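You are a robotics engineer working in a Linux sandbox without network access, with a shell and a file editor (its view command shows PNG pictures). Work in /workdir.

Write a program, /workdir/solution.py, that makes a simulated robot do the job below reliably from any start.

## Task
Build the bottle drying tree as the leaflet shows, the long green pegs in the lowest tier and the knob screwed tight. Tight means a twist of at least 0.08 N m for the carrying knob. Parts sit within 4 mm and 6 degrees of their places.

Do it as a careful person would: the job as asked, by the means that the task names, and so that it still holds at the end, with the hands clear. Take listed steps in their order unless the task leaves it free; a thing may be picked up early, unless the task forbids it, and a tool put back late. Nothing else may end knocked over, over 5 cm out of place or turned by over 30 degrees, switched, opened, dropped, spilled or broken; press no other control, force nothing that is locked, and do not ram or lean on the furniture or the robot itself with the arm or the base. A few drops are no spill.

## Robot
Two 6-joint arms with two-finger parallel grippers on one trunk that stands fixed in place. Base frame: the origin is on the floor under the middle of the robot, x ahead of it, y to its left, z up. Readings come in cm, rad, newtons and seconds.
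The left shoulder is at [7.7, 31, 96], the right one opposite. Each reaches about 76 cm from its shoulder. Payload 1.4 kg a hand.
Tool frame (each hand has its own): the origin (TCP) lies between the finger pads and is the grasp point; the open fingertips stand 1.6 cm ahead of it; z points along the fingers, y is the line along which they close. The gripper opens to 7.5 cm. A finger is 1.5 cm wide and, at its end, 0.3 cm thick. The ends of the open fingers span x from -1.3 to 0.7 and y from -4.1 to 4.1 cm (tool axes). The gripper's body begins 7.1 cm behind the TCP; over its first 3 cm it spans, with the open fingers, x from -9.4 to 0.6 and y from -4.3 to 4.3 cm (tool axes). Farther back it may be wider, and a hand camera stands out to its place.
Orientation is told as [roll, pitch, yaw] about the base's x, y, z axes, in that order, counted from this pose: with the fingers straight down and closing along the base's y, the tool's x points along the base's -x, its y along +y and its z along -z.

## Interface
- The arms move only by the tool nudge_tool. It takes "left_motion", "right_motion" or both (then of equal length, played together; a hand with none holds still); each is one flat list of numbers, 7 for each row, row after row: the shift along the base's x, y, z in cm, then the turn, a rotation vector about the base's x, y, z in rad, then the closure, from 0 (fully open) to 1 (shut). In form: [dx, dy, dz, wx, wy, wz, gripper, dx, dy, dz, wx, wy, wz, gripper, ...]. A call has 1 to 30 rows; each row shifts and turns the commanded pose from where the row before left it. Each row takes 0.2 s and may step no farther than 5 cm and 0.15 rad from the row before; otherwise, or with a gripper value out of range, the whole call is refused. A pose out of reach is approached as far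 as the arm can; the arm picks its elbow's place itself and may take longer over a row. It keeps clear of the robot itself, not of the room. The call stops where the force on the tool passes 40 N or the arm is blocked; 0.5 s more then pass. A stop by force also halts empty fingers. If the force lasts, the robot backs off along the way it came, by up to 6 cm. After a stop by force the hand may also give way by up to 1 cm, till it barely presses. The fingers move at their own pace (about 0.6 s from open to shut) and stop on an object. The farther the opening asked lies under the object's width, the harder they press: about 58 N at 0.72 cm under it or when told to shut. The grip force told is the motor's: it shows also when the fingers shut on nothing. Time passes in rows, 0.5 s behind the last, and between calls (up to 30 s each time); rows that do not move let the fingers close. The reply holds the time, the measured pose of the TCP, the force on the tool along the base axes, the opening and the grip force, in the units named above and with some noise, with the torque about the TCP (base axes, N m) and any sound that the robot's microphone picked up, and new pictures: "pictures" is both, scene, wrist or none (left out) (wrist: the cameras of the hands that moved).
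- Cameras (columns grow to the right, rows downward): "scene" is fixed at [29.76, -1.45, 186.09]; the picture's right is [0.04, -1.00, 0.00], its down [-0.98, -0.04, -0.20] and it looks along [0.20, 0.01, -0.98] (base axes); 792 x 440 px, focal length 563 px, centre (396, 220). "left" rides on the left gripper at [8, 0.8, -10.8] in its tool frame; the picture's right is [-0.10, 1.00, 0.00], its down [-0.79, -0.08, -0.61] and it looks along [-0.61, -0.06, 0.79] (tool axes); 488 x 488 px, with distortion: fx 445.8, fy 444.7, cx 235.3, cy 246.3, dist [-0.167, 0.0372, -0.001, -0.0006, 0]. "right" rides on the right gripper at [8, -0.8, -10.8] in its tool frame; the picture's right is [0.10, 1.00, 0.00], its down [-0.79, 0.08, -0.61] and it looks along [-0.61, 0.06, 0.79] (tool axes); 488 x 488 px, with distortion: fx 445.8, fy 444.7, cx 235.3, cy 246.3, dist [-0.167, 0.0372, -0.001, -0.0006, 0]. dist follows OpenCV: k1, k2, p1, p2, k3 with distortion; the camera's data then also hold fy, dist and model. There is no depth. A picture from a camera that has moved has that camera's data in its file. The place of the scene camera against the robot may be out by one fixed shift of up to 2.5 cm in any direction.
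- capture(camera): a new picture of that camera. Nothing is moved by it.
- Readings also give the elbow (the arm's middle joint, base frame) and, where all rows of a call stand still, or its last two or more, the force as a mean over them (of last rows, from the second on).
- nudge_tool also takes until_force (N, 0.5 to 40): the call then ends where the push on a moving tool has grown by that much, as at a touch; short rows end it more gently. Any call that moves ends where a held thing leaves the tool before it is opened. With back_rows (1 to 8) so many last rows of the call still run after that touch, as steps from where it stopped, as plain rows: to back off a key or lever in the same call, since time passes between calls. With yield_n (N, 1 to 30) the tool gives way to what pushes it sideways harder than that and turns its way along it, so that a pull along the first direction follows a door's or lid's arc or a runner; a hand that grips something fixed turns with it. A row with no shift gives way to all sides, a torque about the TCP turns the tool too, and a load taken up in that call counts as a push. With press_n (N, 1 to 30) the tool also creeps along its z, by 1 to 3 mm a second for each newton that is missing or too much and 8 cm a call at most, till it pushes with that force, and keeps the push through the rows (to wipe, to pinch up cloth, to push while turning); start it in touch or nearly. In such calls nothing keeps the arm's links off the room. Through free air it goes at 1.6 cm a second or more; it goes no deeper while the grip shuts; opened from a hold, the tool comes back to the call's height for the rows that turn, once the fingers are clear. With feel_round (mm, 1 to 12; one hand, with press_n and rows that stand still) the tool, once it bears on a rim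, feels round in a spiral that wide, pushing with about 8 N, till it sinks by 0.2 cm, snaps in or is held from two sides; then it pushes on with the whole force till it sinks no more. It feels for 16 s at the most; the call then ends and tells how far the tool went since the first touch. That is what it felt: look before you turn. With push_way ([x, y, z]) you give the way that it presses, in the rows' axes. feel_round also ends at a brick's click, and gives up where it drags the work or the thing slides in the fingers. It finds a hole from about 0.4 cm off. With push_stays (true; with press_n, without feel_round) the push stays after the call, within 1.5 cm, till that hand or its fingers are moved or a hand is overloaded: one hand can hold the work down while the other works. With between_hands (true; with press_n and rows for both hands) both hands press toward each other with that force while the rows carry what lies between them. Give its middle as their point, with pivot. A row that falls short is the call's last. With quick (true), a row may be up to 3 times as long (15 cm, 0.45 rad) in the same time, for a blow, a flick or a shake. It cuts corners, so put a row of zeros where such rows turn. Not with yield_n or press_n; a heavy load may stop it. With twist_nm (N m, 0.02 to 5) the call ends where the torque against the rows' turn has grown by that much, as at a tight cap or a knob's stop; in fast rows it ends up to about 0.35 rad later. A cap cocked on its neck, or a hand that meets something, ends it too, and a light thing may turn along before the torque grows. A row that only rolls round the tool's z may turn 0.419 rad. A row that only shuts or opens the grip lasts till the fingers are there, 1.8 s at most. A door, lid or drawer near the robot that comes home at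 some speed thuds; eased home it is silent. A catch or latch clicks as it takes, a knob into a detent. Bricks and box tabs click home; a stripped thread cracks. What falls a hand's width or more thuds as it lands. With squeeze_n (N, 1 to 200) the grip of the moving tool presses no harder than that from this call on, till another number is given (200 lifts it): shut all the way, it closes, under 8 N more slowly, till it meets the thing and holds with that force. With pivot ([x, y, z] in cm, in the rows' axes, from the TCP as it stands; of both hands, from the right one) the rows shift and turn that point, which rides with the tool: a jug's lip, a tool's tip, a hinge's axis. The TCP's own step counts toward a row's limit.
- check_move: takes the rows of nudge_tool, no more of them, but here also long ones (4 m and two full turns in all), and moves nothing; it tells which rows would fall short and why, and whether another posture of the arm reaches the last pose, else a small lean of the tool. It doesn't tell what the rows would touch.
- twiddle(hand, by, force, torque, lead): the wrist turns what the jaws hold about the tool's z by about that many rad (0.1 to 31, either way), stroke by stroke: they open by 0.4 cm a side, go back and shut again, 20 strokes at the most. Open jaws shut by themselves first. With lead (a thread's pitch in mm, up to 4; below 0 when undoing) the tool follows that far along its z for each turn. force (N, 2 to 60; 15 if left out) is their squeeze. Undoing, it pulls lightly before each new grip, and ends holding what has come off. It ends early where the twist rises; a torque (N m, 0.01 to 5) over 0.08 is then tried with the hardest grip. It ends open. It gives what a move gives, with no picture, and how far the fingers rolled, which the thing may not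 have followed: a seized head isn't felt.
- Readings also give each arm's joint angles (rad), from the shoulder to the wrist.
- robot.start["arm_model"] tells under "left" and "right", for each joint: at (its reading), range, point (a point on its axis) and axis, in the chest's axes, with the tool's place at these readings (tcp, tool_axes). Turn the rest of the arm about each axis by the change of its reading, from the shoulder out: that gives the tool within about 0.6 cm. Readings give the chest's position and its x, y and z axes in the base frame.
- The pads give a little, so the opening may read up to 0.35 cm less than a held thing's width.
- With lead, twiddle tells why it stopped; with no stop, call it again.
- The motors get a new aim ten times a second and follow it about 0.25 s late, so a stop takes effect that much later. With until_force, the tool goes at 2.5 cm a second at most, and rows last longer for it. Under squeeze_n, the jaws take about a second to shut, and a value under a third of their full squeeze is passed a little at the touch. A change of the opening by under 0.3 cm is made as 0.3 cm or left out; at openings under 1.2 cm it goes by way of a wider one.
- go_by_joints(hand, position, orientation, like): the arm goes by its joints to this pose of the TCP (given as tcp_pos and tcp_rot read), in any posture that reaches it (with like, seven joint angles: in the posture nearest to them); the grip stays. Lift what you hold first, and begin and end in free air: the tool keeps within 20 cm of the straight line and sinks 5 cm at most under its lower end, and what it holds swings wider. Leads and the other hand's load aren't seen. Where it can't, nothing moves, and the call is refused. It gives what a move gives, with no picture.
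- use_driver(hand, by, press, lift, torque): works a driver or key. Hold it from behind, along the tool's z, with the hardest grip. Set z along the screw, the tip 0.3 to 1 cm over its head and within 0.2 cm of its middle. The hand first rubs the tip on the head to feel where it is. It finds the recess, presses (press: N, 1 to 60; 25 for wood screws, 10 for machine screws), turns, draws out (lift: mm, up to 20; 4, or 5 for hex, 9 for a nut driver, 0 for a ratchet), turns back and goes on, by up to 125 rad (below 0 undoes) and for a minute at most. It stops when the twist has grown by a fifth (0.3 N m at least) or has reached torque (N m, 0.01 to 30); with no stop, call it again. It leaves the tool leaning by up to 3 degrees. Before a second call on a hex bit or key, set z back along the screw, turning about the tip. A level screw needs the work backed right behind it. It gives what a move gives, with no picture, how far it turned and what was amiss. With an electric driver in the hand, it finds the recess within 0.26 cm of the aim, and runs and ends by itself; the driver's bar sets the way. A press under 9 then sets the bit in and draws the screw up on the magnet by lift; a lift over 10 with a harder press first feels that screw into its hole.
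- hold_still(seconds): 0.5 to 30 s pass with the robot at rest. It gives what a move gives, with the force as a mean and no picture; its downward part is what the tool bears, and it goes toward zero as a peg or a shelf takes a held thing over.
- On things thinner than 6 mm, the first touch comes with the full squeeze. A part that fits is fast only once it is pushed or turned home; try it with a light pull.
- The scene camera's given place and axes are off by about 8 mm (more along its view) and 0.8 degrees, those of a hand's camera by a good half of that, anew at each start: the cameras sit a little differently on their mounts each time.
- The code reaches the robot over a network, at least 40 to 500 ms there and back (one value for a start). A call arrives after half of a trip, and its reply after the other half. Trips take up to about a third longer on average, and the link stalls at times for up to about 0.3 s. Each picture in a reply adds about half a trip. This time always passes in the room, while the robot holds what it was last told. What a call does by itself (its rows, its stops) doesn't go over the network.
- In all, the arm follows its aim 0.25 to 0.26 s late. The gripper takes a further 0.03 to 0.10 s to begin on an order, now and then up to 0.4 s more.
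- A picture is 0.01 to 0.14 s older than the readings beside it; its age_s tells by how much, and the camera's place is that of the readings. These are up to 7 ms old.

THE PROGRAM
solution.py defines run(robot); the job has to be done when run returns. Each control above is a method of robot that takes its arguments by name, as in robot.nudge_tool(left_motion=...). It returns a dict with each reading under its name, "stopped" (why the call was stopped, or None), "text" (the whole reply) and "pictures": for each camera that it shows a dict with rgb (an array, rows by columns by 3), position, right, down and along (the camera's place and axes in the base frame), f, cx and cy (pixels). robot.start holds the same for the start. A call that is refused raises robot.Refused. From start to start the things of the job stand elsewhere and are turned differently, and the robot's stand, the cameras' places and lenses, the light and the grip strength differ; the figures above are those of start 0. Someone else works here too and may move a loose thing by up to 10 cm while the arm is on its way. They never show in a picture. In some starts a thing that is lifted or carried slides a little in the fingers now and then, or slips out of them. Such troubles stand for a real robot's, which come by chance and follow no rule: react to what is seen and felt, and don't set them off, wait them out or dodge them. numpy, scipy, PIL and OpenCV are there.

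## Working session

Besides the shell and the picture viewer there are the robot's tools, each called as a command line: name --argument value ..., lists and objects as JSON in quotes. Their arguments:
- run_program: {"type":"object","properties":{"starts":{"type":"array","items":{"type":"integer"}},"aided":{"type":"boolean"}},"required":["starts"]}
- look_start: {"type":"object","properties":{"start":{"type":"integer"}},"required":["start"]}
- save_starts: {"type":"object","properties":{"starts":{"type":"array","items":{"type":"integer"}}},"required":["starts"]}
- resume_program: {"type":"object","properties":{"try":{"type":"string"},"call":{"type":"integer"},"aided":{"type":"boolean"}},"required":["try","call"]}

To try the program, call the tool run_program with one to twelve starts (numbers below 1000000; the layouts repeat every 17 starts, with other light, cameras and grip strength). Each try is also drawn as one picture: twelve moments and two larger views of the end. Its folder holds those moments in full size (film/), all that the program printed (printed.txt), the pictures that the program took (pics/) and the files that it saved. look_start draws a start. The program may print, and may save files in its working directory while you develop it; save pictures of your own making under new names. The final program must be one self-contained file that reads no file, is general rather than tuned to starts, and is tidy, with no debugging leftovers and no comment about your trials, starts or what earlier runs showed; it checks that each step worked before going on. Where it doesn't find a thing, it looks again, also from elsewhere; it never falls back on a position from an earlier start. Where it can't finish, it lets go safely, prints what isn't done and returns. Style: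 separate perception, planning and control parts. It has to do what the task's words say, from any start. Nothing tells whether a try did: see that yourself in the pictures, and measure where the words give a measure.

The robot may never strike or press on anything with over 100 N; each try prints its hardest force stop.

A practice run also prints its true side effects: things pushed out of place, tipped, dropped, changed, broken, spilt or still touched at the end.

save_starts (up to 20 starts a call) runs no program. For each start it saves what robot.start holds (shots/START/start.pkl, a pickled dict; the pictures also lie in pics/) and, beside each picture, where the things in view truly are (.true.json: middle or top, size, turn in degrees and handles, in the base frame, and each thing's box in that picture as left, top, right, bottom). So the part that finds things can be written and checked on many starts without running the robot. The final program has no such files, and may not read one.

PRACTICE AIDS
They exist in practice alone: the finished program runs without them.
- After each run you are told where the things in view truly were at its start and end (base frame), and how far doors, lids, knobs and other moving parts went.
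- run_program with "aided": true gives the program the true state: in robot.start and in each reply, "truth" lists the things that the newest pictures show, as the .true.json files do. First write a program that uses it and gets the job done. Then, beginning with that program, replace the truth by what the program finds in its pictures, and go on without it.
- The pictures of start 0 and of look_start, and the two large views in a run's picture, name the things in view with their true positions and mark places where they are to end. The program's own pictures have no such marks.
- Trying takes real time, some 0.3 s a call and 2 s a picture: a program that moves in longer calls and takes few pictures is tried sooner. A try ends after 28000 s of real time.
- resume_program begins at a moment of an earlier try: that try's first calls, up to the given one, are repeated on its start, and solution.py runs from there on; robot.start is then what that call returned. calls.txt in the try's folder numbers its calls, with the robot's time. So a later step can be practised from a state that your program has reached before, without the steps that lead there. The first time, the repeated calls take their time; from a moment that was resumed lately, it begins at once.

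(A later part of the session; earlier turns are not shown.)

```bash
cd /workdir && cat src/e_vision.py
```

```text
# =============================================================================
# Perception 2: finding and measuring parts in a picture
# =============================================================================

def ramp(value, low, high):
    return np.clip((value - low) / (high - low), 0, 1).astype(np.float32)


def direction_bins(normals):
    return np.round(np.arctan2(normals[:, 1], normals[:, 0]) * 8 / np.pi).astype(int) % 8


class View:
    """One picture, freed of distortion."""

    BORDER = 24

    def __init__(self, picture):
        rgb, self.focal = np.asarray(picture["rgb"], np.uint8), picture["f"]
        self.centre = np.array([picture["cx"], picture["cy"]]) - 0.5
        self.valid = np.ones(rgb.shape[:2], np.float32)
        if "dist" in picture:
            lens = np.array([[self.focal, 0, self.centre[0]], [0, picture["fy"], self.centre[1]], [0, 0, 1]])
            self.centre = self.centre + self.BORDER
            ideal = np.array([[self.focal, 0, self.centre[0]], [0, self.focal, self.centre[1]], [0, 0, 1]])
            size = (rgb.shape[1] + 2 * self.BORDER, rgb.shape[0] + 2 * self.BORDER)
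            maps = cv2.initUndistortRectifyMap(lens, np.array(picture["dist"], float), None, ideal, size, cv2.CV_32F)
            self.valid = cv2.remap(self.valid, *maps, cv2.INTER_NEAREST)
            rgb = cv2.remap(rgb, *maps, cv2.INTER_CUBIC, borderMode=cv2.BORDER_REPLICATE)
        self.valid = cv2.erode(self.valid, np.ones((5, 5)), borderValue=0)
        self.rgb = rgb
        self.smooth = cv2.GaussianBlur(rgb.astype(np.float32), (0, 0), 0.7)
        self.slopes = [cv2.Sobel(self.smooth, cv2.CV_32F, *order) / 8 for order in ((1, 0), (0, 1))]
        self._colours, self._ridges = {}, None

    def project(self, points):
        return self.focal * points[..., :2] / np.maximum(points[..., 2:], 0.5) + self.centre

    def flow(self, points, origin):
        """How the pictures of points move (n x 2 x 6) with a step of their body about its origin."""
        rays = np.concatenate([np.broadcast_to(np.eye(2), (len(points), 2, 2)),
                               -points[:, :2, None] / points[:, 2:, None]], 2) * self.focal / points[:, 2:, None]
        return np.concatenate([rays, cross((points - origin)[:, None], rays)], 2)

    @staticmethod
    def sample(image, pixels):
        grid = np.asarray(pixels, np.float32).reshape(len(pixels), -1, 2)
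        return cv2.remap(image, grid, None, cv2.INTER_LINEAR).reshape(pixels.shape[:-1] + image.shape[2:])

    def shows(self, points):
        return (points[:, 2] > 2.0) & (self.sample(self.valid, self.project(points)) > 0.99)

    def colour(self, name):
        """How much each pixel has the named colour, from 0 to 1."""
        if not self._colours:
            some = self.smooth[::4, ::4].reshape(-1, 3) + 6
            greys = np.r_[some[some.min(1) > 0.62 * some.max(1)], np.ones((1, 3))]
            cast = np.median(greys / greys.mean(1, keepdims=True), 0).astype(np.float32)
            r, g, b = np.moveaxis(self.smooth / cast, 2, 0)
            top = np.maximum(np.maximum(r, g), b) + 6
            red, pale = (r - np.maximum(g, b)) / top, ramp(np.minimum(np.minimum(r, g), b) / top, 0.6, 0.78)
            around = cv2.medianBlur(cv2.resize(self.rgb.max(2), None, fx=0.125, fy=0.125), 21)
            light = top / np.maximum(cv2.resize(around, top.shape[::-1]) + 6.0, 0.7 * np.percentile(top[::4, ::4], 70))
            self._colours = {"red": ramp(red, 0.27, 0.47),
                             "green": ramp((g - (r + 2 * b) / 3) / top, 0.14, 0.26) * ramp((g - r) / top, 0.05, 0.13),
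                             "wood": ramp((g - b) / (g + 6), 0.065, 0.115) * ramp(red, 0.36, 0.26) * ramp(red, -0.14, -0.08),
                             "black": ramp(light, 0.8, 0.62) * ramp(red, 0.3, 0.15) * ramp(g - b, 22, 12),
                             "white": pale * ramp(light, 0.5, 1.3)}
        return self._colours[name]

    def ridges(self, blur):
        """For eight directions, how much of an edge lies across that direction near each pixel."""
        if self._ridges is None:
            dx, dy = self.slopes
            xx, xy, yy = ((u * v).sum(2) for u, v in ((dx, dx), (dx, dy), (dy, dy)))
            doubled = np.arange(8) * np.pi / 4
            self._ridges = [np.maximum((xx - yy) * np.cos(a) + 2 * xy * np.sin(a), 0).astype(np.float32) / (xx + yy + 20)
                            for a in doubled.tolist()]
        size = 2 * int(blur / 2) + 1
        return np.array([cv2.blur(cv2.dilate(ridge, np.ones((size, size))), (size + 2, size + 2))
                         for ridge in self._ridges])

    def edges(self, pixels, normals, sigma):
        """For each pixel, the distance along its normal to the likeliest edge, and that edge's strength."""
        steps = np.arange(-np.ceil(2.5 * sigma), np.ceil(2.5 * sigma) + 0.1, 0.5)
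        slope = 0
        for aside in (-1.2, 0.0, 1.2):
            line = (pixels + aside * normals[:, ::-1] * [1, -1])[:, None] + steps[:, None] * normals[:, None]
            slope = slope + sum(self.sample(self.slopes[k], line) * normals[:, k, None, None] for k in (0, 1)) / 3
        size = np.linalg.norm(slope, axis=2)
        inner = size[:, 1:-1]
        peak = (inner >= size[:, :-2]) & (inner > size[:, 2:]) & (inner > 2.0)
        merit = peak * np.minimum(inner, 14) * np.exp(-0.5 * (steps[1:-1] / sigma) ** 2)
        row, best = np.arange(len(pixels)), merit.argmax(1) + 1
        before, at, after = size[row, best - 1], size[row, best], size[row, best + 1]
        fine = 0.25 * np.clip((before - after) / np.minimum(before - 2 * at + after, -1e-6), -1, 1)
        return steps[best] + fine, at * (merit.max(1) > 0)


class Outline:
    """The edges of a shape that a view would show at a pose (in the camera's frame)."""

    def __init__(self, view, shape, frame, blockers):
        eye = inv(frame)[:3, 3]
        points, tangents = shape.outline(eye)
        facing = ~shape.solids.hide(points, eye)
        self.view, self.whole = view, max(facing.sum(), 1)
        keep = facing & self._clear(carry(frame, points), blockers)
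        self.points, self.tangents = points[keep], tangents[keep]
        self.core = shape.core[self._clear(carry(frame, shape.core), blockers)] if len(shape.core) else shape.core

    def _clear(self, points, blockers):
        return self.view.shows(points) & ~blockers.hide(points, np.zeros(3), -0.03)

    def at(self, frame):
        """Pixels, normals, and the pixels' flow with a step of the shape."""
        points = carry(frame, self.points)
        pixels = self.view.project(points)
        along = unit(self.view.project(points + 0.01 * self.tangents @ frame[:3, :3].T) - pixels)
        return pixels, along[:, ::-1] * [1, -1], self.view.flow(points, frame[:3, 3])

    def agreement(self, frame):
        """The share of the outline that lies on edges of the picture."""
        if not len(self.points):
            return 0.0
        offsets, strengths = self.view.edges(*self.at(frame)[:2], 1.0)
        return float(np.mean(np.minimum(strengths / 4, 1) * ramp(np.abs(offsets), 1.4, 0.6)))

    def tint(self, frame, colour):
        if not len(self.core):
            return 1.0
        return float(self.view.sample(self.view.colour(colour), self.view.project(carry(frame, self.core))).mean())


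class Fit:
    """A shape fitted to a view, beginning from an expected pose and that pose's variances."""

    FEWEST_POINTS = 16

    def __init__(self, view, shape, expected, spread, blockers):
        self.view, self.shape, self.expected, self.blockers = view, shape, expected, blockers
        self.spread = spread + spread_of(0.02, 0.02, 0.001, 0.001)
        self.frame, self.quality, self.tint, self.surprise = expected, 0.0, 0.0, 0.0
        self.outline = Outline(view, shape, expected, blockers)
        self.share = len(self.outline.points) / self.outline.whole
        if len(self.outline.points) < self.FEWEST_POINTS:
            self.share = 0.0
            return
        results = [self._refine(frame) for frame in self._search()]
        _, self.quality, self.tint, self.surprise, self.frame, self.outline = max(results, key=lambda result: result[0])

    @property
    def sound(self):
        return self.share > 0.15 and self.quality > 0.45 and self.tint > 0.3 and self.surprise < 40

    def _search(self):
        """Poses to start from: the expected one, and the best of ever closer random draws."""
        pixels, normals, flow = self.outline.at(self.expected)
        root = np.linalg.cholesky(self.spread)
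        doubt = np.sqrt(np.mean(np.sum(np.einsum("ni,nij->nj", normals, flow @ root) ** 2, 1)))
        if doubt < 1.0:
            return [self.expected]
        thin = slice(None, None, len(pixels) // 220 + 1)
        pixels, normals, flow = pixels[thin], normals[thin], flow[thin] @ root
        bins = direction_bins(normals)
        core = carry(self.expected, self.outline.core)
        core_pixels, core_flow = self.view.project(core), self.view.flow(core, self.expected[:3, 3]) @ root
        limit = np.array(self.view.valid.shape[::-1]) - 1
        random, best, scale = np.random.default_rng(0), np.zeros((1, 6)), 1.4
        while scale * doubt > 0.7:
            draws = np.r_[best, best[random.integers(len(best), size=1500)] + scale * random.normal(size=(1500, 6))]
            u, v = np.moveaxis(np.clip(pixels + np.tensordot(draws, flow, (1, 2)) + 0.5, 0, limit).astype(int), 2, 0)
            merit = self.view.ridges(scale * doubt / 3)[bins, v, u].mean(1) - 0.004 * (draws ** 2).sum(1)
            if len(core):
                merit += 0.5 * self.view.sample(self.view.colour(self.shape.colour),
                                                core_pixels + np.tensordot(draws, core_flow, (1, 2))).mean(1)
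            best, scale = draws[np.argsort(-merit)[:12]], 0.4 * scale
        return [self.expected] + [stepped(self.expected, root @ draw) for draw in best[:7:6]]

    def _normal_equations(self, outline, frame, sigma):
        pixels, normals, flow = outline.at(frame)
        offsets, strengths = self.view.edges(pixels, normals, sigma)
        return np.einsum("ni,nij->nj", normals, flow), offsets, np.minimum(strengths / 8, 1)

    def _refine(self, frame):
        prior, outline = np.linalg.inv(self.spread), self.outline
        for sigma in (3.0, 2.2, 1.6, 1.2, 1.0, 1.0):
            if sigma in (3.0, 1.6):
                outline = Outline(self.view, self.shape, frame, self.blockers)
            if len(outline.points) < self.FEWEST_POINTS:
                return -np.inf, 0.0, 0.0, 0.0, frame, outline
            rows, offsets, strengths = self._normal_equations(outline, frame, sigma)
            step, home = np.zeros(6), gap(self.expected, frame)
            for _ in range(3):
                weights = strengths / (sigma ** 2 + (offsets - rows @ step) ** 2 / 0.36)
                step = np.linalg.solve(rows.T @ (rows * weights[:, None]) + prior,
                                       rows.T @ (weights * offsets) + prior @ home)
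            frame = stepped(frame, step)
        away = gap(frame, self.expected)
        quality, tint, surprise = outline.agreement(frame), outline.tint(frame, self.shape.colour), away @ prior @ away
        return quality + 0.3 * tint - 0.003 * surprise, quality, tint, surprise, frame, outline

    def contrast(self):
        """How little of the shape's colour there is just outside of it."""
        points = carry(self.frame, self.outline.points)
        across = 0.5 * unit(cross(points, self.outline.tangents @ self.frame[:3, :3].T))
        around = np.r_[points + across, points - across]
        around = around[~self.shape.solids.moved(self.frame).hide(2 * around, np.zeros(3), -0.3) & self.view.shows(around)]
        return 1 - self.view.sample(self.view.colour(self.shape.colour), self.view.project(around)).mean() if len(around) else 0.0

    def measurement(self):
        """What the picture tells of the step from the expected pose: information, and information times value."""
        rows, offsets, strengths = self._normal_equations(self.outline, self.frame, 1.0)
        weights = strengths / (1 + offsets ** 2 / 0.36)
        information = rows.T @ (rows * weights[:, None])
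        pull = information @ gap(self.frame, self.expected) + rows.T @ (weights * offsets)
        middle = carry(self.frame, self.outline.points).mean(0)
        pixel, sight = np.linalg.norm(middle) / self.view.focal, unit(middle)
        blurred = 0.35 * pixel / self.shape.girth
        extent = max(self.shape.girth, np.ptp(self.outline.points, axis=0).max())
        floor = np.eye(6) * np.repeat([(0.3 * pixel) ** 2, (0.7 * pixel / extent) ** 2], 3)
        floor[:3, :3] += np.outer(sight, sight) * (blurred * np.linalg.norm(middle)) ** 2
        arm = lever(self.frame[:3, 3] - middle)
        softened = np.linalg.inv(np.eye(6) + information @ (arm @ floor @ arm.T + 0.01 * self.spread))
        return softened @ information, softened @ pull


class Scan:
    """Tries a shape at all places on the table in a view. The camera and all solids are given in the table's frame."""

    STEP, TILE = 0.8, 12.0
    PLACES = np.mgrid[26:98:STEP, -64:64:STEP, 0:1].reshape(3, -1).T
    PLACES = PLACES[np.hypot(PLACES[:, 0], np.maximum(np.abs(PLACES[:, 1]) - 30, 0)) < 92]

    def __init__(self, view, camera, shape):
        self.view, self.inward, self.eye, self.shape = view, inv(camera), camera[:3, 3], shape
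        self.colour = view.colour(shape.colour)
        distance = np.clip(self.eye[2] / max(-camera[2, 2], 0.1), 25.0, np.linalg.norm(self.eye - [55.0, 0.0, 0.0]) + 25.0)
        self.step_size = self.STEP * view.focal / distance

    def pixels(self, points):
        return self.view.project(carry(self.inward, points))

    def open_places(self, height, blockers, alike):
        """Where a thing's middle at this height would be in sight, near its colour, and not mistakable for a known part."""
        middles = self.PLACES + height * EZ
        near = cv2.blur(self.colour, (int(2 * self.step_size) + 1,) * 2)
        middles = middles[self.view.shows(carry(self.inward, middles)) & (self.view.sample(near, self.pixels(middles)) > 0.3)]
        behind = self.eye + (middles - self.eye) * self.eye[2] / (self.eye[2] - height)
        return middles[~blockers.hide(middles, self.eye) & ~alike.hide(behind, self.eye, -0.3)] * [1, 1, 0]

    def candidates(self, stances, places):
        """The poses at which the shape best meets its colour and the picture's edges: a few of each tile, the best first."""
        ridges, found = self.view.ridges(0.7 * self.step_size), []
        limit = np.array(self.colour.shape[::-1]) - 1
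        tiles = (places[:, :2] // self.TILE) @ [1000, 1]
        for tile in np.unique(tiles):
            here, best = places[tiles == tile], []
            for stance in stances:
                tint = self.view.sample(self.colour, self.pixels(here[:, None] + carry(stance, self.shape.core))).mean(1)
                if tint.max() < 0.55:
                    continue
                spots, tint = here[tint >= 0.55], tint[tint >= 0.55]
                frame = shift(spots.mean(0)) @ stance
                outline = Outline(self.view, self.shape, self.inward @ frame, Solids())
                if len(outline.points) < Fit.FEWEST_POINTS:
                    continue
                thin = slice(None, None, len(outline.points) // 120 + 1)
                bins = direction_bins(outline.at(self.inward @ frame)[1][thin])
                pixels = self.pixels(spots[:, None] + carry(stance, outline.points[thin]))
                u, v = np.moveaxis(np.clip(pixels + 0.5, 0, limit).astype(int), 2, 0)
                merit = ridges[bins, v, u].mean(1) + 0.5 * tint
                best.append((merit.max(), shift(spots[merit.argmax()]) @ stance))
            found += sorted(best, key=lambda each: -each[0])[:3]
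        return [frame for _, frame in sorted(found, key=lambda each: -each[0])]


class Sight:
    """A picture with the camera that took it. It is good until something moves."""

    def __init__(self, world, camera, picture):
        self.world, self.camera, self.view = world, camera, View(picture)
        self.fits = {}

    def blockers(self, frame, without=()):
        """Everything that may hide a part, in the given frame."""
        solids = self.world.solids(without)
        for arm in self.world.arms.values():
            solids += arm.solids(with_camera=arm.camera is not self.camera)
        return solids.moved(inv(frame))

    def fit(self, part, spread=None):
        expected, _, usual = self.world.relation(self.camera, part)
        return Fit(self.view, part.shape, expected, usual if spread is None else spread,
                   self.blockers(self.camera.pose(), [part]))

    def measure(self, part, spread=None):
        """Fits the part and, if it is seen where it may be, takes that in. Tells whether it was."""
        fit = self.fits[part] = self.fit(part, spread)
        if fit.sound:
            self.world.fuse(self.world.relation(self.camera, part)[1], *fit.measurement())
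        return fit.sound

    def misses(self, part):
        """Whether the part should have been in plain view, but was not found there."""
        return self.fits[part].share > 0.45 and not self.fits[part].sound

    def find_turn(self, angles):
        """Of some turns of the tree about its upright, takes the one at which its lowest tier and pegs fit best."""
        dish = self.world.dish
        parts = [part for part in self.world.tree() if part.kind == "green" or part.parent is dish]

        def merit(angle):
            with dish.supposed(dish.local @ spin(EZ * angle)):
                fits = [self.fit(part) for part in parts]
            return np.average([0.0] + [fit.quality * fit.tint - 0.01 * fit.surprise for fit in fits],
                              weights=[0.1] + [fit.share for fit in fits])

        dish.loosen(spread_of(0.0, 0.0, 0.0, 0.05))
        angle = 0.0 if merit(0.0) > 0.6 else max(angles, key=merit)
        dish.local = dish.local @ spin(EZ * angle)
        for part in parts:
            self.measure(part)

    def agreements(self, part, kind, places):
        """How well a detail of the given kind would lie on the picture's edges at places on a measured part."""
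        frames = self.fits[part].frame @ np.array(places)
        blockers = self.blockers(self.camera.pose(), [part]) + part.shape.solids.moved(self.fits[part].frame @ shift(-0.1 * EZ))
        outlines = [Outline(self.view, SHAPES[kind], frame, blockers) for frame in frames]
        return np.array([outline.agreement(frame) * len(outline.points) / outline.whole
                         for outline, frame in zip(outlines, frames)])

    def search(self, shape, stances, spread):
        """Where the picture shows such a shape beside the known parts: (sureness, pose on the table), the surest first."""
        world, table = self.world, self.world.table.pose()
        camera, blockers = inv(table) @ self.camera.pose(), self.blockers(table)
        alike = sum((part.solids() for part in world.parts if part.shape.colour == shape.colour and part is not world.dish), Solids())
        scan, axes, found = Scan(self.view, camera, shape), both(camera[:3, :3].T), []
        height = max(carry(stance, shape.core)[:, 2].mean() for stance in stances)
        for frame in scan.candidates(stances, scan.open_places(height, blockers, alike.moved(inv(table))))[:9]:
            fit = Fit(self.view, shape, inv(camera) @ frame, axes @ spread @ axes.T, blockers.moved(inv(camera)))
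            if fit.sound and fit.share > 0.3:
                found.append((fit.quality + 0.3 * fit.tint + 0.5 * fit.contrast() - 0.01 * fit.surprise, frame, fit))
        return sorted(found, key=lambda match: -match[0])
```

```bash
cd /workdir && cat src/f_stock.py src/g_planning.py src/g_planning2.py
```

```text
# =============================================================================
# Perception 3: taking stock of the kit
# =============================================================================

STANCES = {"bare dish": spins(0, 1), "dish": spins(0, 1), "rack": spins(np.pi, 15), "knob": spins(0, 1),
           "bare tier": spins(QUARTER, 6), "tier": spins(QUARTER, 6), "top tier": spins(QUARTER, 6)}
PLUG_TURNS = np.arange(30) * QUARTER / 30


class Stock:
    """Finds the parts, and gathers from close views what tells them apart."""

    def __init__(self, world):
        self.world, self.evidence = world, {}

    def check(self, sight):
        """Measures what stands on the table, and gives up the places of things that are no longer there."""
        for part in sorted(self.world.on(self.world.table), key=lambda part: -part.shape.girth):
            sight.measure(part)
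            if sight.misses(part):
                part.lose()

    def gather(self, sight):
        """Searches a picture for the parts whose places are not known."""
        world = self.world
        for part in world.lost():
            if part.kind == "dish" and not world.on(part):
                part.kind = "bare dish"
                del self.evidence[part]
            stances, last = STANCES.get(part.kind), part.local
            found = sight.search(part.shape, stances) if stances is not None else []
            if not found:
                continue
            frame = found[0][1]
            if part.kind == "dish" or (part.kind == "rack" and abs(wrap(heading(frame) - heading(last))) > QUARTER):
                frame = frame @ spin(EZ * (heading(last) if part.kind == "dish" else np.pi))
            sight.adopt(part, frame, len(stances) > 1)
            if part.kind == "dish":
                sight.find_turn(np.arange(-7, 8) * QUARTER / 15)

    def note(self, sight):
        """Adds up the signs of the plug's turn on the dish, of plug or stud on a tier, and of the pegs' colours."""
        for part, fit in sight.fits.items():
            weight = min(1.0, 30 / np.linalg.norm(fit.frame[:3, 3])) ** 2
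            if fit.sound and part.kind == "bare dish":
                self._add(part, weight * sight.agreements(part, "plug", [DISH_SEAT @ spin(EZ * a) for a in PLUG_TURNS]))
            elif fit.sound and part.kind == "bare tier":
                self._add(part, weight * np.r_[[sight.agreements(part, kind, [TIER_SEAT])[0] for kind in ("stud", "plug")]])
            elif fit.sound and part.kind == "knob":
                self._add(part, weight)
            elif fit.sound and part.kind == "rack":
                for peg in self.world.on(part):
                    points = carry(fit.frame @ peg.local, SHAPES["green"].core[6:])
                    if sight.view.shows(points).all():
                        green = sight.view.sample(sight.view.colour("green"), sight.view.project(points)).mean()
                        self._add(peg, np.array([green, 1.0]))

    def _add(self, part, signs):
        self.evidence[part] = self.evidence.get(part, 0) + signs

    def unclear(self):
        """The things on the table that still need a close look."""
        unseen = [part for part in self.world.of_kind("bare dish", "bare tier", "peg", "knob") if part not in self.evidence]
        return [part for part in self.world.on(self.world.table) if any(each.rests_on(part) for each in unseen)]

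    def conclude(self):
        world, evidence = self.world, self.evidence
        for dish in world.of_kind("bare dish"):
            dish.kind, dish.local = "dish", dish.local @ spin(EZ * wrap(PLUG_TURNS[evidence[dish].argmax()], QUARTER))
            dish.loosen(spread_of(0.0, 0.0, 0.0, 0.05))
        tiers = sorted(world.of_kind("bare tier"), key=lambda tier: evidence[tier][0] / (evidence[tier].sum() + 1e-9))
        for tier, kind in zip(tiers, ("tier", "tier", "top tier")):
            tier.kind = kind
        pegs = sorted(world.of_kind("peg"), key=lambda peg: -evidence[peg][0] / evidence[peg][1])
        for rank, peg in enumerate(pegs):
            peg.kind = "green" if rank < 4 else "white"


# =============================================================================
# Planning 1: clearance, routes and viewpoints
# =============================================================================

PARKED = np.array([-0.7, 0.0, 1.5, 1.3, QUARTER, 0.0])
LADEN = np.array([-0.4, 0.3, 1.2, 1.3, QUARTER, 0.0])
ROUTE_MARGIN, ARMS_APART = 2.5, 3.0
JOINT_REACH = np.array([60.0, 65.0, 45.0, 28.0, 20.0, 15.0])


def balls_of(solids):
    """Balls that stand in for a part's solids."""
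    rows = []
    for frame, half in zip(solids.frames, solids.halves):
        end = frame[:3, 2] * max(half[2] - 0.6 * half[0], 0.0)
        rows.append(ball_row(frame[:3, 3] - end, frame[:3, 3] + end, half[0], int(2 * half[2] / max(half[0], 1.0)) + 1))
    return np.vstack(rows)


class Room:
    """The free room of one arm, with the fingers open so far and with what they hold."""

    def __init__(self, world, arm, opening, without=(), loaded=True):
        self.arm, load = arm, world.held_by(arm)
        other = next(each for each in world.arms.values() if each is not arm)
        self.obstacles = world.solids([load, *without]) + world.furniture() + other.solids().grown(ARMS_APART)
        finger = FINGER_BALLS + [0.0, opening / 2, 0.0, 0.0]
        self.balls = dict(LINK_BALLS)
        self.balls[5] = np.vstack([finger, finger * [1, -1, 1, 1], PALM_BALLS,
                                   [*carry(arm.camera.local, -1.4 * EZ), 1.8]])
        if load is not None and loaded:
            self.balls[5] = np.r_[self.balls[5], balls_of(load.shape.solids.moved(load.local))]
        self.radii = np.concatenate([balls[:, 3] for balls in self.balls.values()])

    def slack(self, postures):
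        """How far the postures stay from the ends of the joints' ranges and from a straight elbow or wrist."""
        chain, offset = self.arm.chain, self.arm.errors[Arm.OFFSET]
        low = np.maximum(chain.low + np.maximum(offset, 0) + 0.05, [-1.3, -0.9, 0.52, -9.0, 0.3, -9.0])
        high = np.minimum(chain.high + np.minimum(offset, 0) - 0.05, [1.6, 9.0, 2.75, 9.0, np.pi - 0.3, 9.0])
        return np.minimum(postures - low, high - postures).min(-1)

    def clearance(self, postures):
        links = self.arm.base() @ np.array(self.arm.chain.links(postures))
        centres = np.concatenate([self.balls[k][:, :3] @ links[k, :, :3, :3].swapaxes(1, 2) + links[k, :, None, :3, 3]
                                  for k in self.balls], 1)
        hand = len(self.balls[5])
        upper = (centres[:, -hand:] - links[1, :, None, :3, 3]) @ links[1, :, :3, :3]
        upper[..., 2] -= np.clip(upper[..., 2], -8.0, UPPER_ARM)
        own = np.linalg.norm(upper, axis=2) - self.radii[-hand:] - 5.0
        return np.minimum(self.obstacles.clearance(centres, self.radii).min(1), own.min(1))

    def costs(self, tools, least):
        """For runs of tool poses (n x k x 4 x 4): how awkward each run is; infinite where it can't be made."""
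        postures = self.arm.solve(tools)
        slack = self.slack(postures).min(1)
        costs = np.full(len(tools), np.inf)
        fine = np.flatnonzero(slack > 0)
        if len(fine):
            gaps = self.clearance(postures[fine].reshape(-1, 6)).reshape(len(fine), -1).min(1)
            last = postures[fine, -1]
            ease = 0.5 * (last[:, 4] - QUARTER) ** 2 + 0.15 * last[:, 5] ** 2 + 1.5 * np.exp(-slack[fine] / 0.12)
            ease += 4.0 * np.maximum(last[:, 0] - 0.85, 0)
            costs[fine] = np.where(gaps > least, ease + 2.0 * np.exp(-np.maximum(gaps - least, 0) / 0.6), np.inf)
        return costs

    def route(self, goal):
        """Postures that lead from where the arm is to the goal, straight in the joints from each to the next."""
        ends = np.array([self.arm.posture(), goal])
        end_gaps = self.clearance(ends)

        def free(a, b):
            between = np.linspace(a, b, int(np.abs(b - a) @ JOINT_REACH / 1.5) + 2)
            away = np.linalg.norm((between[:, None] - ends) * JOINT_REACH, axis=2)
            needed = np.minimum((end_gaps - 0.3 + 0.15 * away).min(1), ROUTE_MARGIN)
            return (self.clearance(between) > needed).all()

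        if free(*ends):
            return [goal]
        random, tools = np.random.default_rng(1), self.arm.tool(ends)
        lifted = self.arm.solve(np.array([shift(EZ * up) @ tool @ shift(-EZ * back) for tool in tools
                                          for up in (0.0, 4.0, 9.0, 16.0, 26.0) for back in (0.0, 4.0, 9.0, 16.0) if up + back]))
        for count, width in ((120, 1.0), (400, 1.7)):
            drawn = np.linspace(*ends, count) + width * (random.normal(size=(count, 6)) * [0.25, 0.3, 0.3, 0.3, 0.3, 0.4]
                                                         - [0.0, 0.2, 0.0, 0.0, 0.0, 0.0])
            nodes = np.r_[lifted, drawn, [PARKED]]
            nodes = nodes[self.slack(nodes) > 0]
            path = shortest_way(np.r_[ends, nodes[self.clearance(nodes) > min(ROUTE_MARGIN, end_gaps.min() + 0.5)]], free)
            if path is not None:
                return list(path)
        return None


def shortest_way(nodes, free):
    """The postures after the first on the shortest way to the second; legs are checked only when they are needed."""
    lengths = np.linalg.norm((nodes[:, None] - nodes) * JOINT_REACH, axis=2)
    lengths, checked = 8.0 + lengths + lengths ** 2 / 200, set()
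    for _ in range(len(nodes) * 3):
        before = dijkstra(lengths, indices=1, return_predecessors=True)[1]
        path = [0]
        while path[-1] > 1 or len(path) == 1:
            path.append(before[path[-1]])
        if path[-1] != 1:
            break
        for a, b in zip(path, path[1:]):
            if (a, b) not in checked and not free(nodes[a], nodes[b]):
                lengths[a, b] = lengths[b, a] = np.inf
                break
            checked.add((a, b))
        else:
            return nodes[path[1:]]
    return None


def viewpoints(world, arm, target, distances, elevations, rolls=(0.0, -0.5, 0.5, -1.0, 1.0)):
    """Postures from which the hand's camera has the target clear of the fingers, their costs and the eye's places."""
    mount = arm.camera.local
    ray = mount[:3, :3] @ unit([0.0, -0.27, 1.0])
    azimuth, elevation, roll, distance = (grid.ravel() for grid in np.meshgrid(
        np.arange(24) * np.pi / 12, np.radians(elevations), rolls, distances))
    sights = turns(2, azimuth) @ turns(1, elevation - QUARTER)
    eyes = target + sights[:, :, 2] * distance[:, None]
    rotations = sights @ turns(2, roll) @ FINGERS_DOWN @ aligning(ray, EZ)
    tools = poses(rotations, eyes - rotations @ mount[:3, 3])
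    costs = Room(world, arm, arm.opening).costs(tools[:, None], ROUTE_MARGIN + 0.5)
    fine = np.isfinite(costs)
    return arm.solve(tools[fine]), costs[fine], eyes[fine]


def watching_post(world, arm, target, marks, other_eye=None):
    """A posture from which the hand's camera sees the marks well, across the other eye's line of sight."""
    postures, costs, eyes = viewpoints(world, arm, target, (23.0, 28.0, 34.0), (10, 20, 30, 40, 50, 65), (0.0, -0.6, 0.6, -1.2, 1.2))
    if not len(postures):
        return None
    blockers = sum((each.solids() for each in world.arms.values() if each is not arm), world.solids())
    sights = unit(eyes - target)
    _, firsts, index = np.unique(np.round(sights, 3), axis=0, return_index=True, return_inverse=True)
    hidden = np.array([blockers.hide(marks + 1.2 * sights[k], eyes[k]).mean() for k in firsts])[index.ravel()]
    costs = costs + 4 * hidden + 0.06 * np.linalg.norm(eyes - target, axis=1) + 0.1 * np.abs(postures - arm.posture()).sum(1)
    if other_eye is not None:
        costs += 1.5 * (sights @ unit(other_eye - target)) ** 2
    return postures[costs.argmin()]


# =============================================================================
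# Planning 2: grasps, and what to do next
# =============================================================================

TURN_COUNT, STAND_OFF, HOVER, LIFT, FINGERTIP, EASY = 36, 8.0, 3.0, 4.0, 0.9, 1.3
WORKPLACE, LONGEST_STROKE = np.array([49.0, 0.0]), np.radians(75)


class Grips:
    """The ways to grip a round stretch of a part: tool poses (slant x turn) in the part's frame, and their costs."""

    def __init__(self, handle, width, opening, slants, best_slant, fingertip_slants=()):
        self.handle, self.width, self.opening = handle, width, opening
        backs = np.r_[np.zeros(len(slants)), np.full(len(fingertip_slants), FINGERTIP)]
        slants = np.radians([*slants, *fingertip_slants])
        rows = poses(turns(1, -slants) @ FINGERS_DOWN, np.zeros(3)) @ poses(np.eye(3), -backs[:, None] * EZ)
        self.tools = handle @ spins(2 * np.pi, TURN_COUNT) @ rows[:, None]
        self.costs = (2.0 * (slants - np.radians(best_slant)) ** 2 + 1.5 * backs)[:, None]


Grasp = collections.namedtuple("Grasp", "cost arm part grips tool")
Fitting = collections.namedtuple("Fitting", "grips symmetry depth started")

COLUMN_GRIPS = Grips(shift(EZ * 6.4), 2 * COLUMN_RADIUS, 6.0, range(15, 76, 5), 30, range(55, 77, 3))
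TURNING_GRIPS = Grips(shift(EZ * 6.5), 2 * COLUMN_RADIUS, 5.4, range(15, 76, 5), 30)
SOCKET_GRIPS = [Grips(mouth @ shift(-EZ * 0.6), 2 * SOCKET_OUTER, 3.6, range(-40, 71, 10), 0) for mouth in MOUTHS]
KNOB_GRIPS = Grips(shift(EZ * 2.5), 2 * KNOB_RADIUS, 6.3, range(15, 66, 5), 35, range(48, 63, 2))
SCREWING_GRIPS = Grips(shift(EZ * 2.5), 2 * KNOB_RADIUS, 5.9, range(30, 76, 5), 50)
FITTINGS = {"tier": Fitting(COLUMN_GRIPS, 4, PLUG_HEIGHT, 0.25), "top tier": Fitting(COLUMN_GRIPS, 4, PLUG_HEIGHT, 0.25),
            "knob": Fitting(KNOB_GRIPS, TURN_COUNT, STUD_HEIGHT, 0.17)}
FITTINGS.update({kind: Fitting(Grips(shift(EZ * (length - 2.0)), 2 * PEG_RADIUS, 2.8, range(-5, 41, 5), 8),
                               TURN_COUNT, SOCKET_DEPTH, 0.25) for kind, length in PEG_LENGTHS.items()})


def runs_to(tools, lift):
    """For each tool pose: the way back along its fingers, the way along the lift, and itself."""
    tools = tools.reshape(-1, 4, 4)
    return np.stack([tools @ shift(-EZ * STAND_OFF * share) for share in (1.0, 0.5)]
                    + [shift(lift * share) @ tools for share in (1.0, 0.5) if np.any(lift)] + [tools], 1)


def arc(pivot, tools, angle, shares, drift):
    """Where tool poses get to (n x shares x 4 x 4) as they turn about the upright through the pivot, which drifts."""
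    return np.stack([shift(pivot + share * drift) @ spin(EZ * angle * share) @ shift(-pivot) @ tools.reshape(-1, 4, 4)
                     for share in shares], 1)


def cheapest(options):
    return min((option for option in options if option and np.isfinite(option[0])), key=lambda option: option[0], default=None)


class Planner:
    """Chooses parts, grasps and places. After setbacks it chooses more loosely, so as not to try the same again."""

    def __init__(self, world):
        self.world, self.setbacks, self.random = world, 0, np.random.default_rng(2)

    # ----- the state of the tree -----

    def tiers(self):
        return [part for part in self.world.tree() if "tier" in part.kind]

    def loose(self, kind):
        return [part for part in self.world.of_kind(kind) if part not in self.world.tree()]

    def free_seats(self, holder):
        taken = [part.seat[:3, 3] for part in self.world.seated_on(holder)]
        return [seat for seat in (RACK_SEATS if holder.kind == "rack" else PEG_SEATS)
                if all(np.linalg.norm(place - seat[:3, 3]) > 1.0 for place in taken)]

    def wanted(self):
        """What the leaflet asks for next: the kind of part, what it goes on, and its seats there. None at the end."""
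        tiers = self.tiers()
        for level, tier in enumerate(tiers):
            if self.free_seats(tier):
                return "white" if level else "green", tier, self.free_seats(tier)
        if not tiers:
            return "tier", self.world.dish, [DISH_SEAT]
        if not any(part.kind == "knob" for part in self.world.seated_on(tiers[-1])):
            return ("tier", "top tier", "knob")[len(tiers) - 1], tiers[-1], [TIER_SEAT]
        return None

    # ----- grasps -----

    def _costs(self, arm, grips, frame, without, lift):
        """For each grasp, the cost of having it on a part at the frame, with the ways in and out."""
        costs = Room(self.world, arm, grips.opening, without, loaded=False).costs(runs_to(frame @ grips.tools, lift), 0.25)
        return costs.reshape(grips.tools.shape[:2])

    def _grasp(self, arm, part, grips, costs):
        costs = costs + grips.costs + 0.3 * self.setbacks * self.random.random(costs.shape)
        return Grasp(costs.min(), arm, part, grips, grips.tools[np.unravel_index(costs.argmin(), costs.shape)])

    def picks(self, kind):
        """The loose parts of a kind that an arm can take: (arm, part, the costs of the grasps)."""
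        table = [(arm, part, self._costs(arm, FITTINGS[kind].grips, part.pose(), [part], LIFT * EZ))
                 for arm in self.world.arms.values() for part in self.loose(kind)]
        return [each for each in table if np.isfinite(each[2]).any()]

    def transfer(self, kind, picks, base, seats):
        """The easiest way to get such a part into one of the seats: (cost, grasp, seat), or None."""
        grips, symmetry, depth, _ = FITTINGS[kind]
        options = []
        for arm in self.world.arms.values():
            own = [(part, costs) for taker, part, costs in picks if taker is arm]
            for seat in seats if own else ():
                frame = base.pose() @ seat
                at_seat = self._costs(arm, grips, frame, [], frame[:3, 2] * (depth + HOVER))
                at_seat = np.min([np.roll(at_seat, roll, 1) for roll in range(0, TURN_COUNT, TURN_COUNT // symmetry)], 0)
                grasps = [self._grasp(arm, part, grips, at_pick + at_seat) for part, at_pick in own]
                options += [(grasp.cost - 0.05 * len(own), grasp, seat) for grasp in grasps]
        return cheapest(options)

    def seating(self, arm, part, base, seats):
        """Of the seats, and the turns in which the held part fits them, the easiest; None if none can be reached."""
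        grips, symmetry, depth, _ = FITTINGS[part.kind]
        room, options = Room(self.world, arm, grips.opening, loaded=False), []
        for seat in seats:
            ways = seat @ spins(2 * np.pi, symmetry)
            costs = room.costs(runs_to(base.pose() @ ways @ inv(part.local), (base.pose() @ seat)[:3, 2] * (depth + HOVER)), 0.0)
            options.append((costs.min(), ways[costs.argmin()]))
        return cheapest(options) and cheapest(options)[1]

    # ----- bringing things within easy reach -----

    def _area(self):
        """The corners of the stretch of table that the kit stands on."""
        places = np.array([part.local[:2, 3] for part in self.world.on(self.world.table)])
        return places.min(0), places.max(0)

    def spot(self, arm, part, held, grips):
        """A free place at which the arm can set a part upright and take it again: (cost, pose), or None."""
        world, (low, high), table = self.world, self._area(), self.world.table.pose()
        places = np.array([(x, y, 0.0) for x in np.arange(low[0], high[0] + 1, 2.5) for y in np.arange(low[1] - 6, high[1] + 7, 2.5)])
        gaps = world.solids([part]).clearance(carry(table, places) + 2 * EZ, np.array(part.shape.girth * 0.65), 6.0)
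        away = np.linalg.norm((places - arm.chain.root)[:, :2], axis=1)
        costs = (0.1 * (away - 52.0)) ** 2 - 0.2 * gaps + 0.02 * np.linalg.norm((places - part.pose()[:3, 3])[:, :2], axis=1)
        fine = (gaps > 2.0) & (np.linalg.norm(places[:, :2] - WORKPLACE, axis=1) > DISH_RADIUS + 8.0)
        room, options = Room(world, arm, grips.opening, [part], loaded=False), []
        for index in sorted(np.flatnonzero(fine), key=costs.__getitem__)[:40]:
            frames = table @ shift(places[index]) @ spins(2 * np.pi, 24)
            awkward = room.costs(runs_to(frames @ inv(held), LIFT * EZ), 0.25)
            if np.isfinite(awkward.min()):
                again = self._grasp(arm, part, FITTINGS[part.kind].grips,
                                    self._costs(arm, FITTINGS[part.kind].grips, frames[awkward.argmin()], [part], LIFT * EZ))
                options.append((costs[index] + 0.5 * awkward.min() + again.cost, frames[awkward.argmin()]))
                if len(options) > 5:
                    break
        return cheapest(options)

    def fetching(self, parts):
        """The grasp with which one of the parts is best taken to a handier place, or None."""
        grasps = [self._grasp(arm, part, grips, self._costs(arm, grips, part.pose(), [part], LIFT * EZ))
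                  for part in parts for arm in self.world.arms.values()
                  for grips in [FITTINGS[part.kind].grips] + (SOCKET_GRIPS if "tier" in part.kind else [])]
        return next((grasp for grasp in sorted(grasps, key=lambda grasp: grasp.cost)
                     if np.isfinite(grasp.cost) and self.spot(grasp.arm, grasp.part, inv(grasp.tool), grasp.grips)), None)

    def way_home(self):
        """The free, straight shift that brings the tree nearest to where both arms work well."""
        dish = self.world.dish
        here = dish.pose()[:3, 3]
        others = self.world.solids([part for part in self.world.parts if part.rests_on(dish)])
        goals = np.array([(*(WORKPLACE + [x, y]), here[2]) for x in np.arange(0.0, 16.0) for y in np.arange(-9.0, 10.0)] + [here])
        rim = DISH_RADIUS * spins(2 * np.pi, 48)[:, :3, 0] + DISH_RIM * EZ
        gaps = others.clearance(np.linspace(here, goals, 9)[:, :, None] + rim, np.zeros(1)).min(2)
        fine = (gaps >= min(gaps[0, 0], 2.5) - 0.1).all(0) & (goals[:, 0] > min(self._area()[0][0] + 2.0, here[0] - 0.1))
        costs = np.linalg.norm(goals[:, :2] - WORKPLACE, axis=1) + 0.3 * np.linalg.norm(goals - here, axis=1)
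        return goals[np.where(fine, costs, np.inf).argmin()] - here

    def turn_for(self, kind, picks, base, seats, present):
        """The turn of the tree that makes the next transfer easiest; 0 if none is better than the present way."""
        dish, options = self.world.dish, [present and (present[0] - 1.0, 0.0), (1e3, 0.0)]
        for angle in np.radians([30, -30, 45, -45, 60, -60, 90, -90, 120, -120, 150, -150, 180]):
            with dish.supposed(dish.local @ spin(EZ * angle)):
                then = self.transfer(kind, picks, base, seats)
            options.append(then and (then[0] + 0.3 * abs(angle), angle))
            if abs(angle) > 0.7 and cheapest(options)[0] < 0.3 * abs(angle) + 0.5:
                break
        return cheapest(options)[1]

    def turning(self, angle, drift):
        """The grasp on the uppermost tier that serves best to turn and shift the tree so, or None."""
        world, dish, tier, grips = self.world, self.world.dish, self.tiers()[-1], TURNING_GRIPS
        frame, tree, grasps = tier.pose(), [part for part in world.parts if part.rests_on(dish)], []
        for arm in world.arms.values():
            costs = self._costs(arm, grips, frame, [tier], np.zeros(3))
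            with dish.supposed(shift(drift) @ dish.local @ spin(EZ * angle)):
                costs += self._costs(arm, grips, tier.pose(), [tier], np.zeros(3))
            fine = np.isfinite(costs)
            if fine.any():
                runs = arc(frame[:3, 3], frame @ grips.tools[fine], angle, np.linspace(0, 1, 13)[1:-1], drift)
                costs[fine] += Room(world, arm, grips.width, tree).costs(runs, 0.8)
            grasps.append(self._grasp(arm, tier, grips, costs))
        return cheapest(grasps)

    # ----- screwing -----

    def free_turn(self, arm, pivot, tool, without):
        """How far the tool can turn clockwise about the upright through the pivot."""
        angles = np.arange(1, 22) * np.radians(5)
        room = Room(self.world, arm, SCREWING_GRIPS.opening, without, loaded=False)
        fine = room.costs(runs_to(arc(pivot, tool, -1.0, angles, np.zeros(3)), np.zeros(3)), 0.25) < 1.5 * EASY
        return np.r_[0.0, angles][np.cumprod(fine).sum()]

    def stroke(self, knob):
        """The grasp that has the knob in view and turns it well, however the pegs stand, and how far; or None."""
        world, grips, frame, options = self.world, SCREWING_GRIPS, knob.pose(), []
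        marks, blockers = carry(frame, knob.shape.points[::7] + 0.2 * EZ), world.solids([knob])
        for arm in world.arms.values():
            costs = np.zeros(grips.tools.shape[:2])
            for angle in np.arange(4) * QUARTER / 4:
                with world.dish.supposed(world.dish.local @ spin(EZ * angle)):
                    costs = np.maximum(costs, self._costs(arm, grips, frame, [knob], np.zeros(3)))
            ring = np.array([np.roll(costs, steps, 1) for steps in range(int(LONGEST_STROKE * TURN_COUNT / (2 * np.pi)) + 2)])
            ring = np.where(np.cumprod(ring < 1.5 * EASY, 0), ring, 4.0)
            costs = np.where(ring[3] < 4.0, ring.mean(0), np.inf)
            fine = np.isfinite(costs)
            costs[fine] += [3.0 * blockers.hide(marks, eye).mean() for eye in (frame @ grips.tools[fine] @ arm.camera.local)[:, :3, 3]]
            options.append(self._grasp(arm, knob, grips, costs))
        grasp = cheapest(options)
        return grasp and (grasp, min(self.free_turn(grasp.arm, frame[:3, 3], frame @ grasp.tool, [knob]) - 0.05, LONGEST_STROKE))
```

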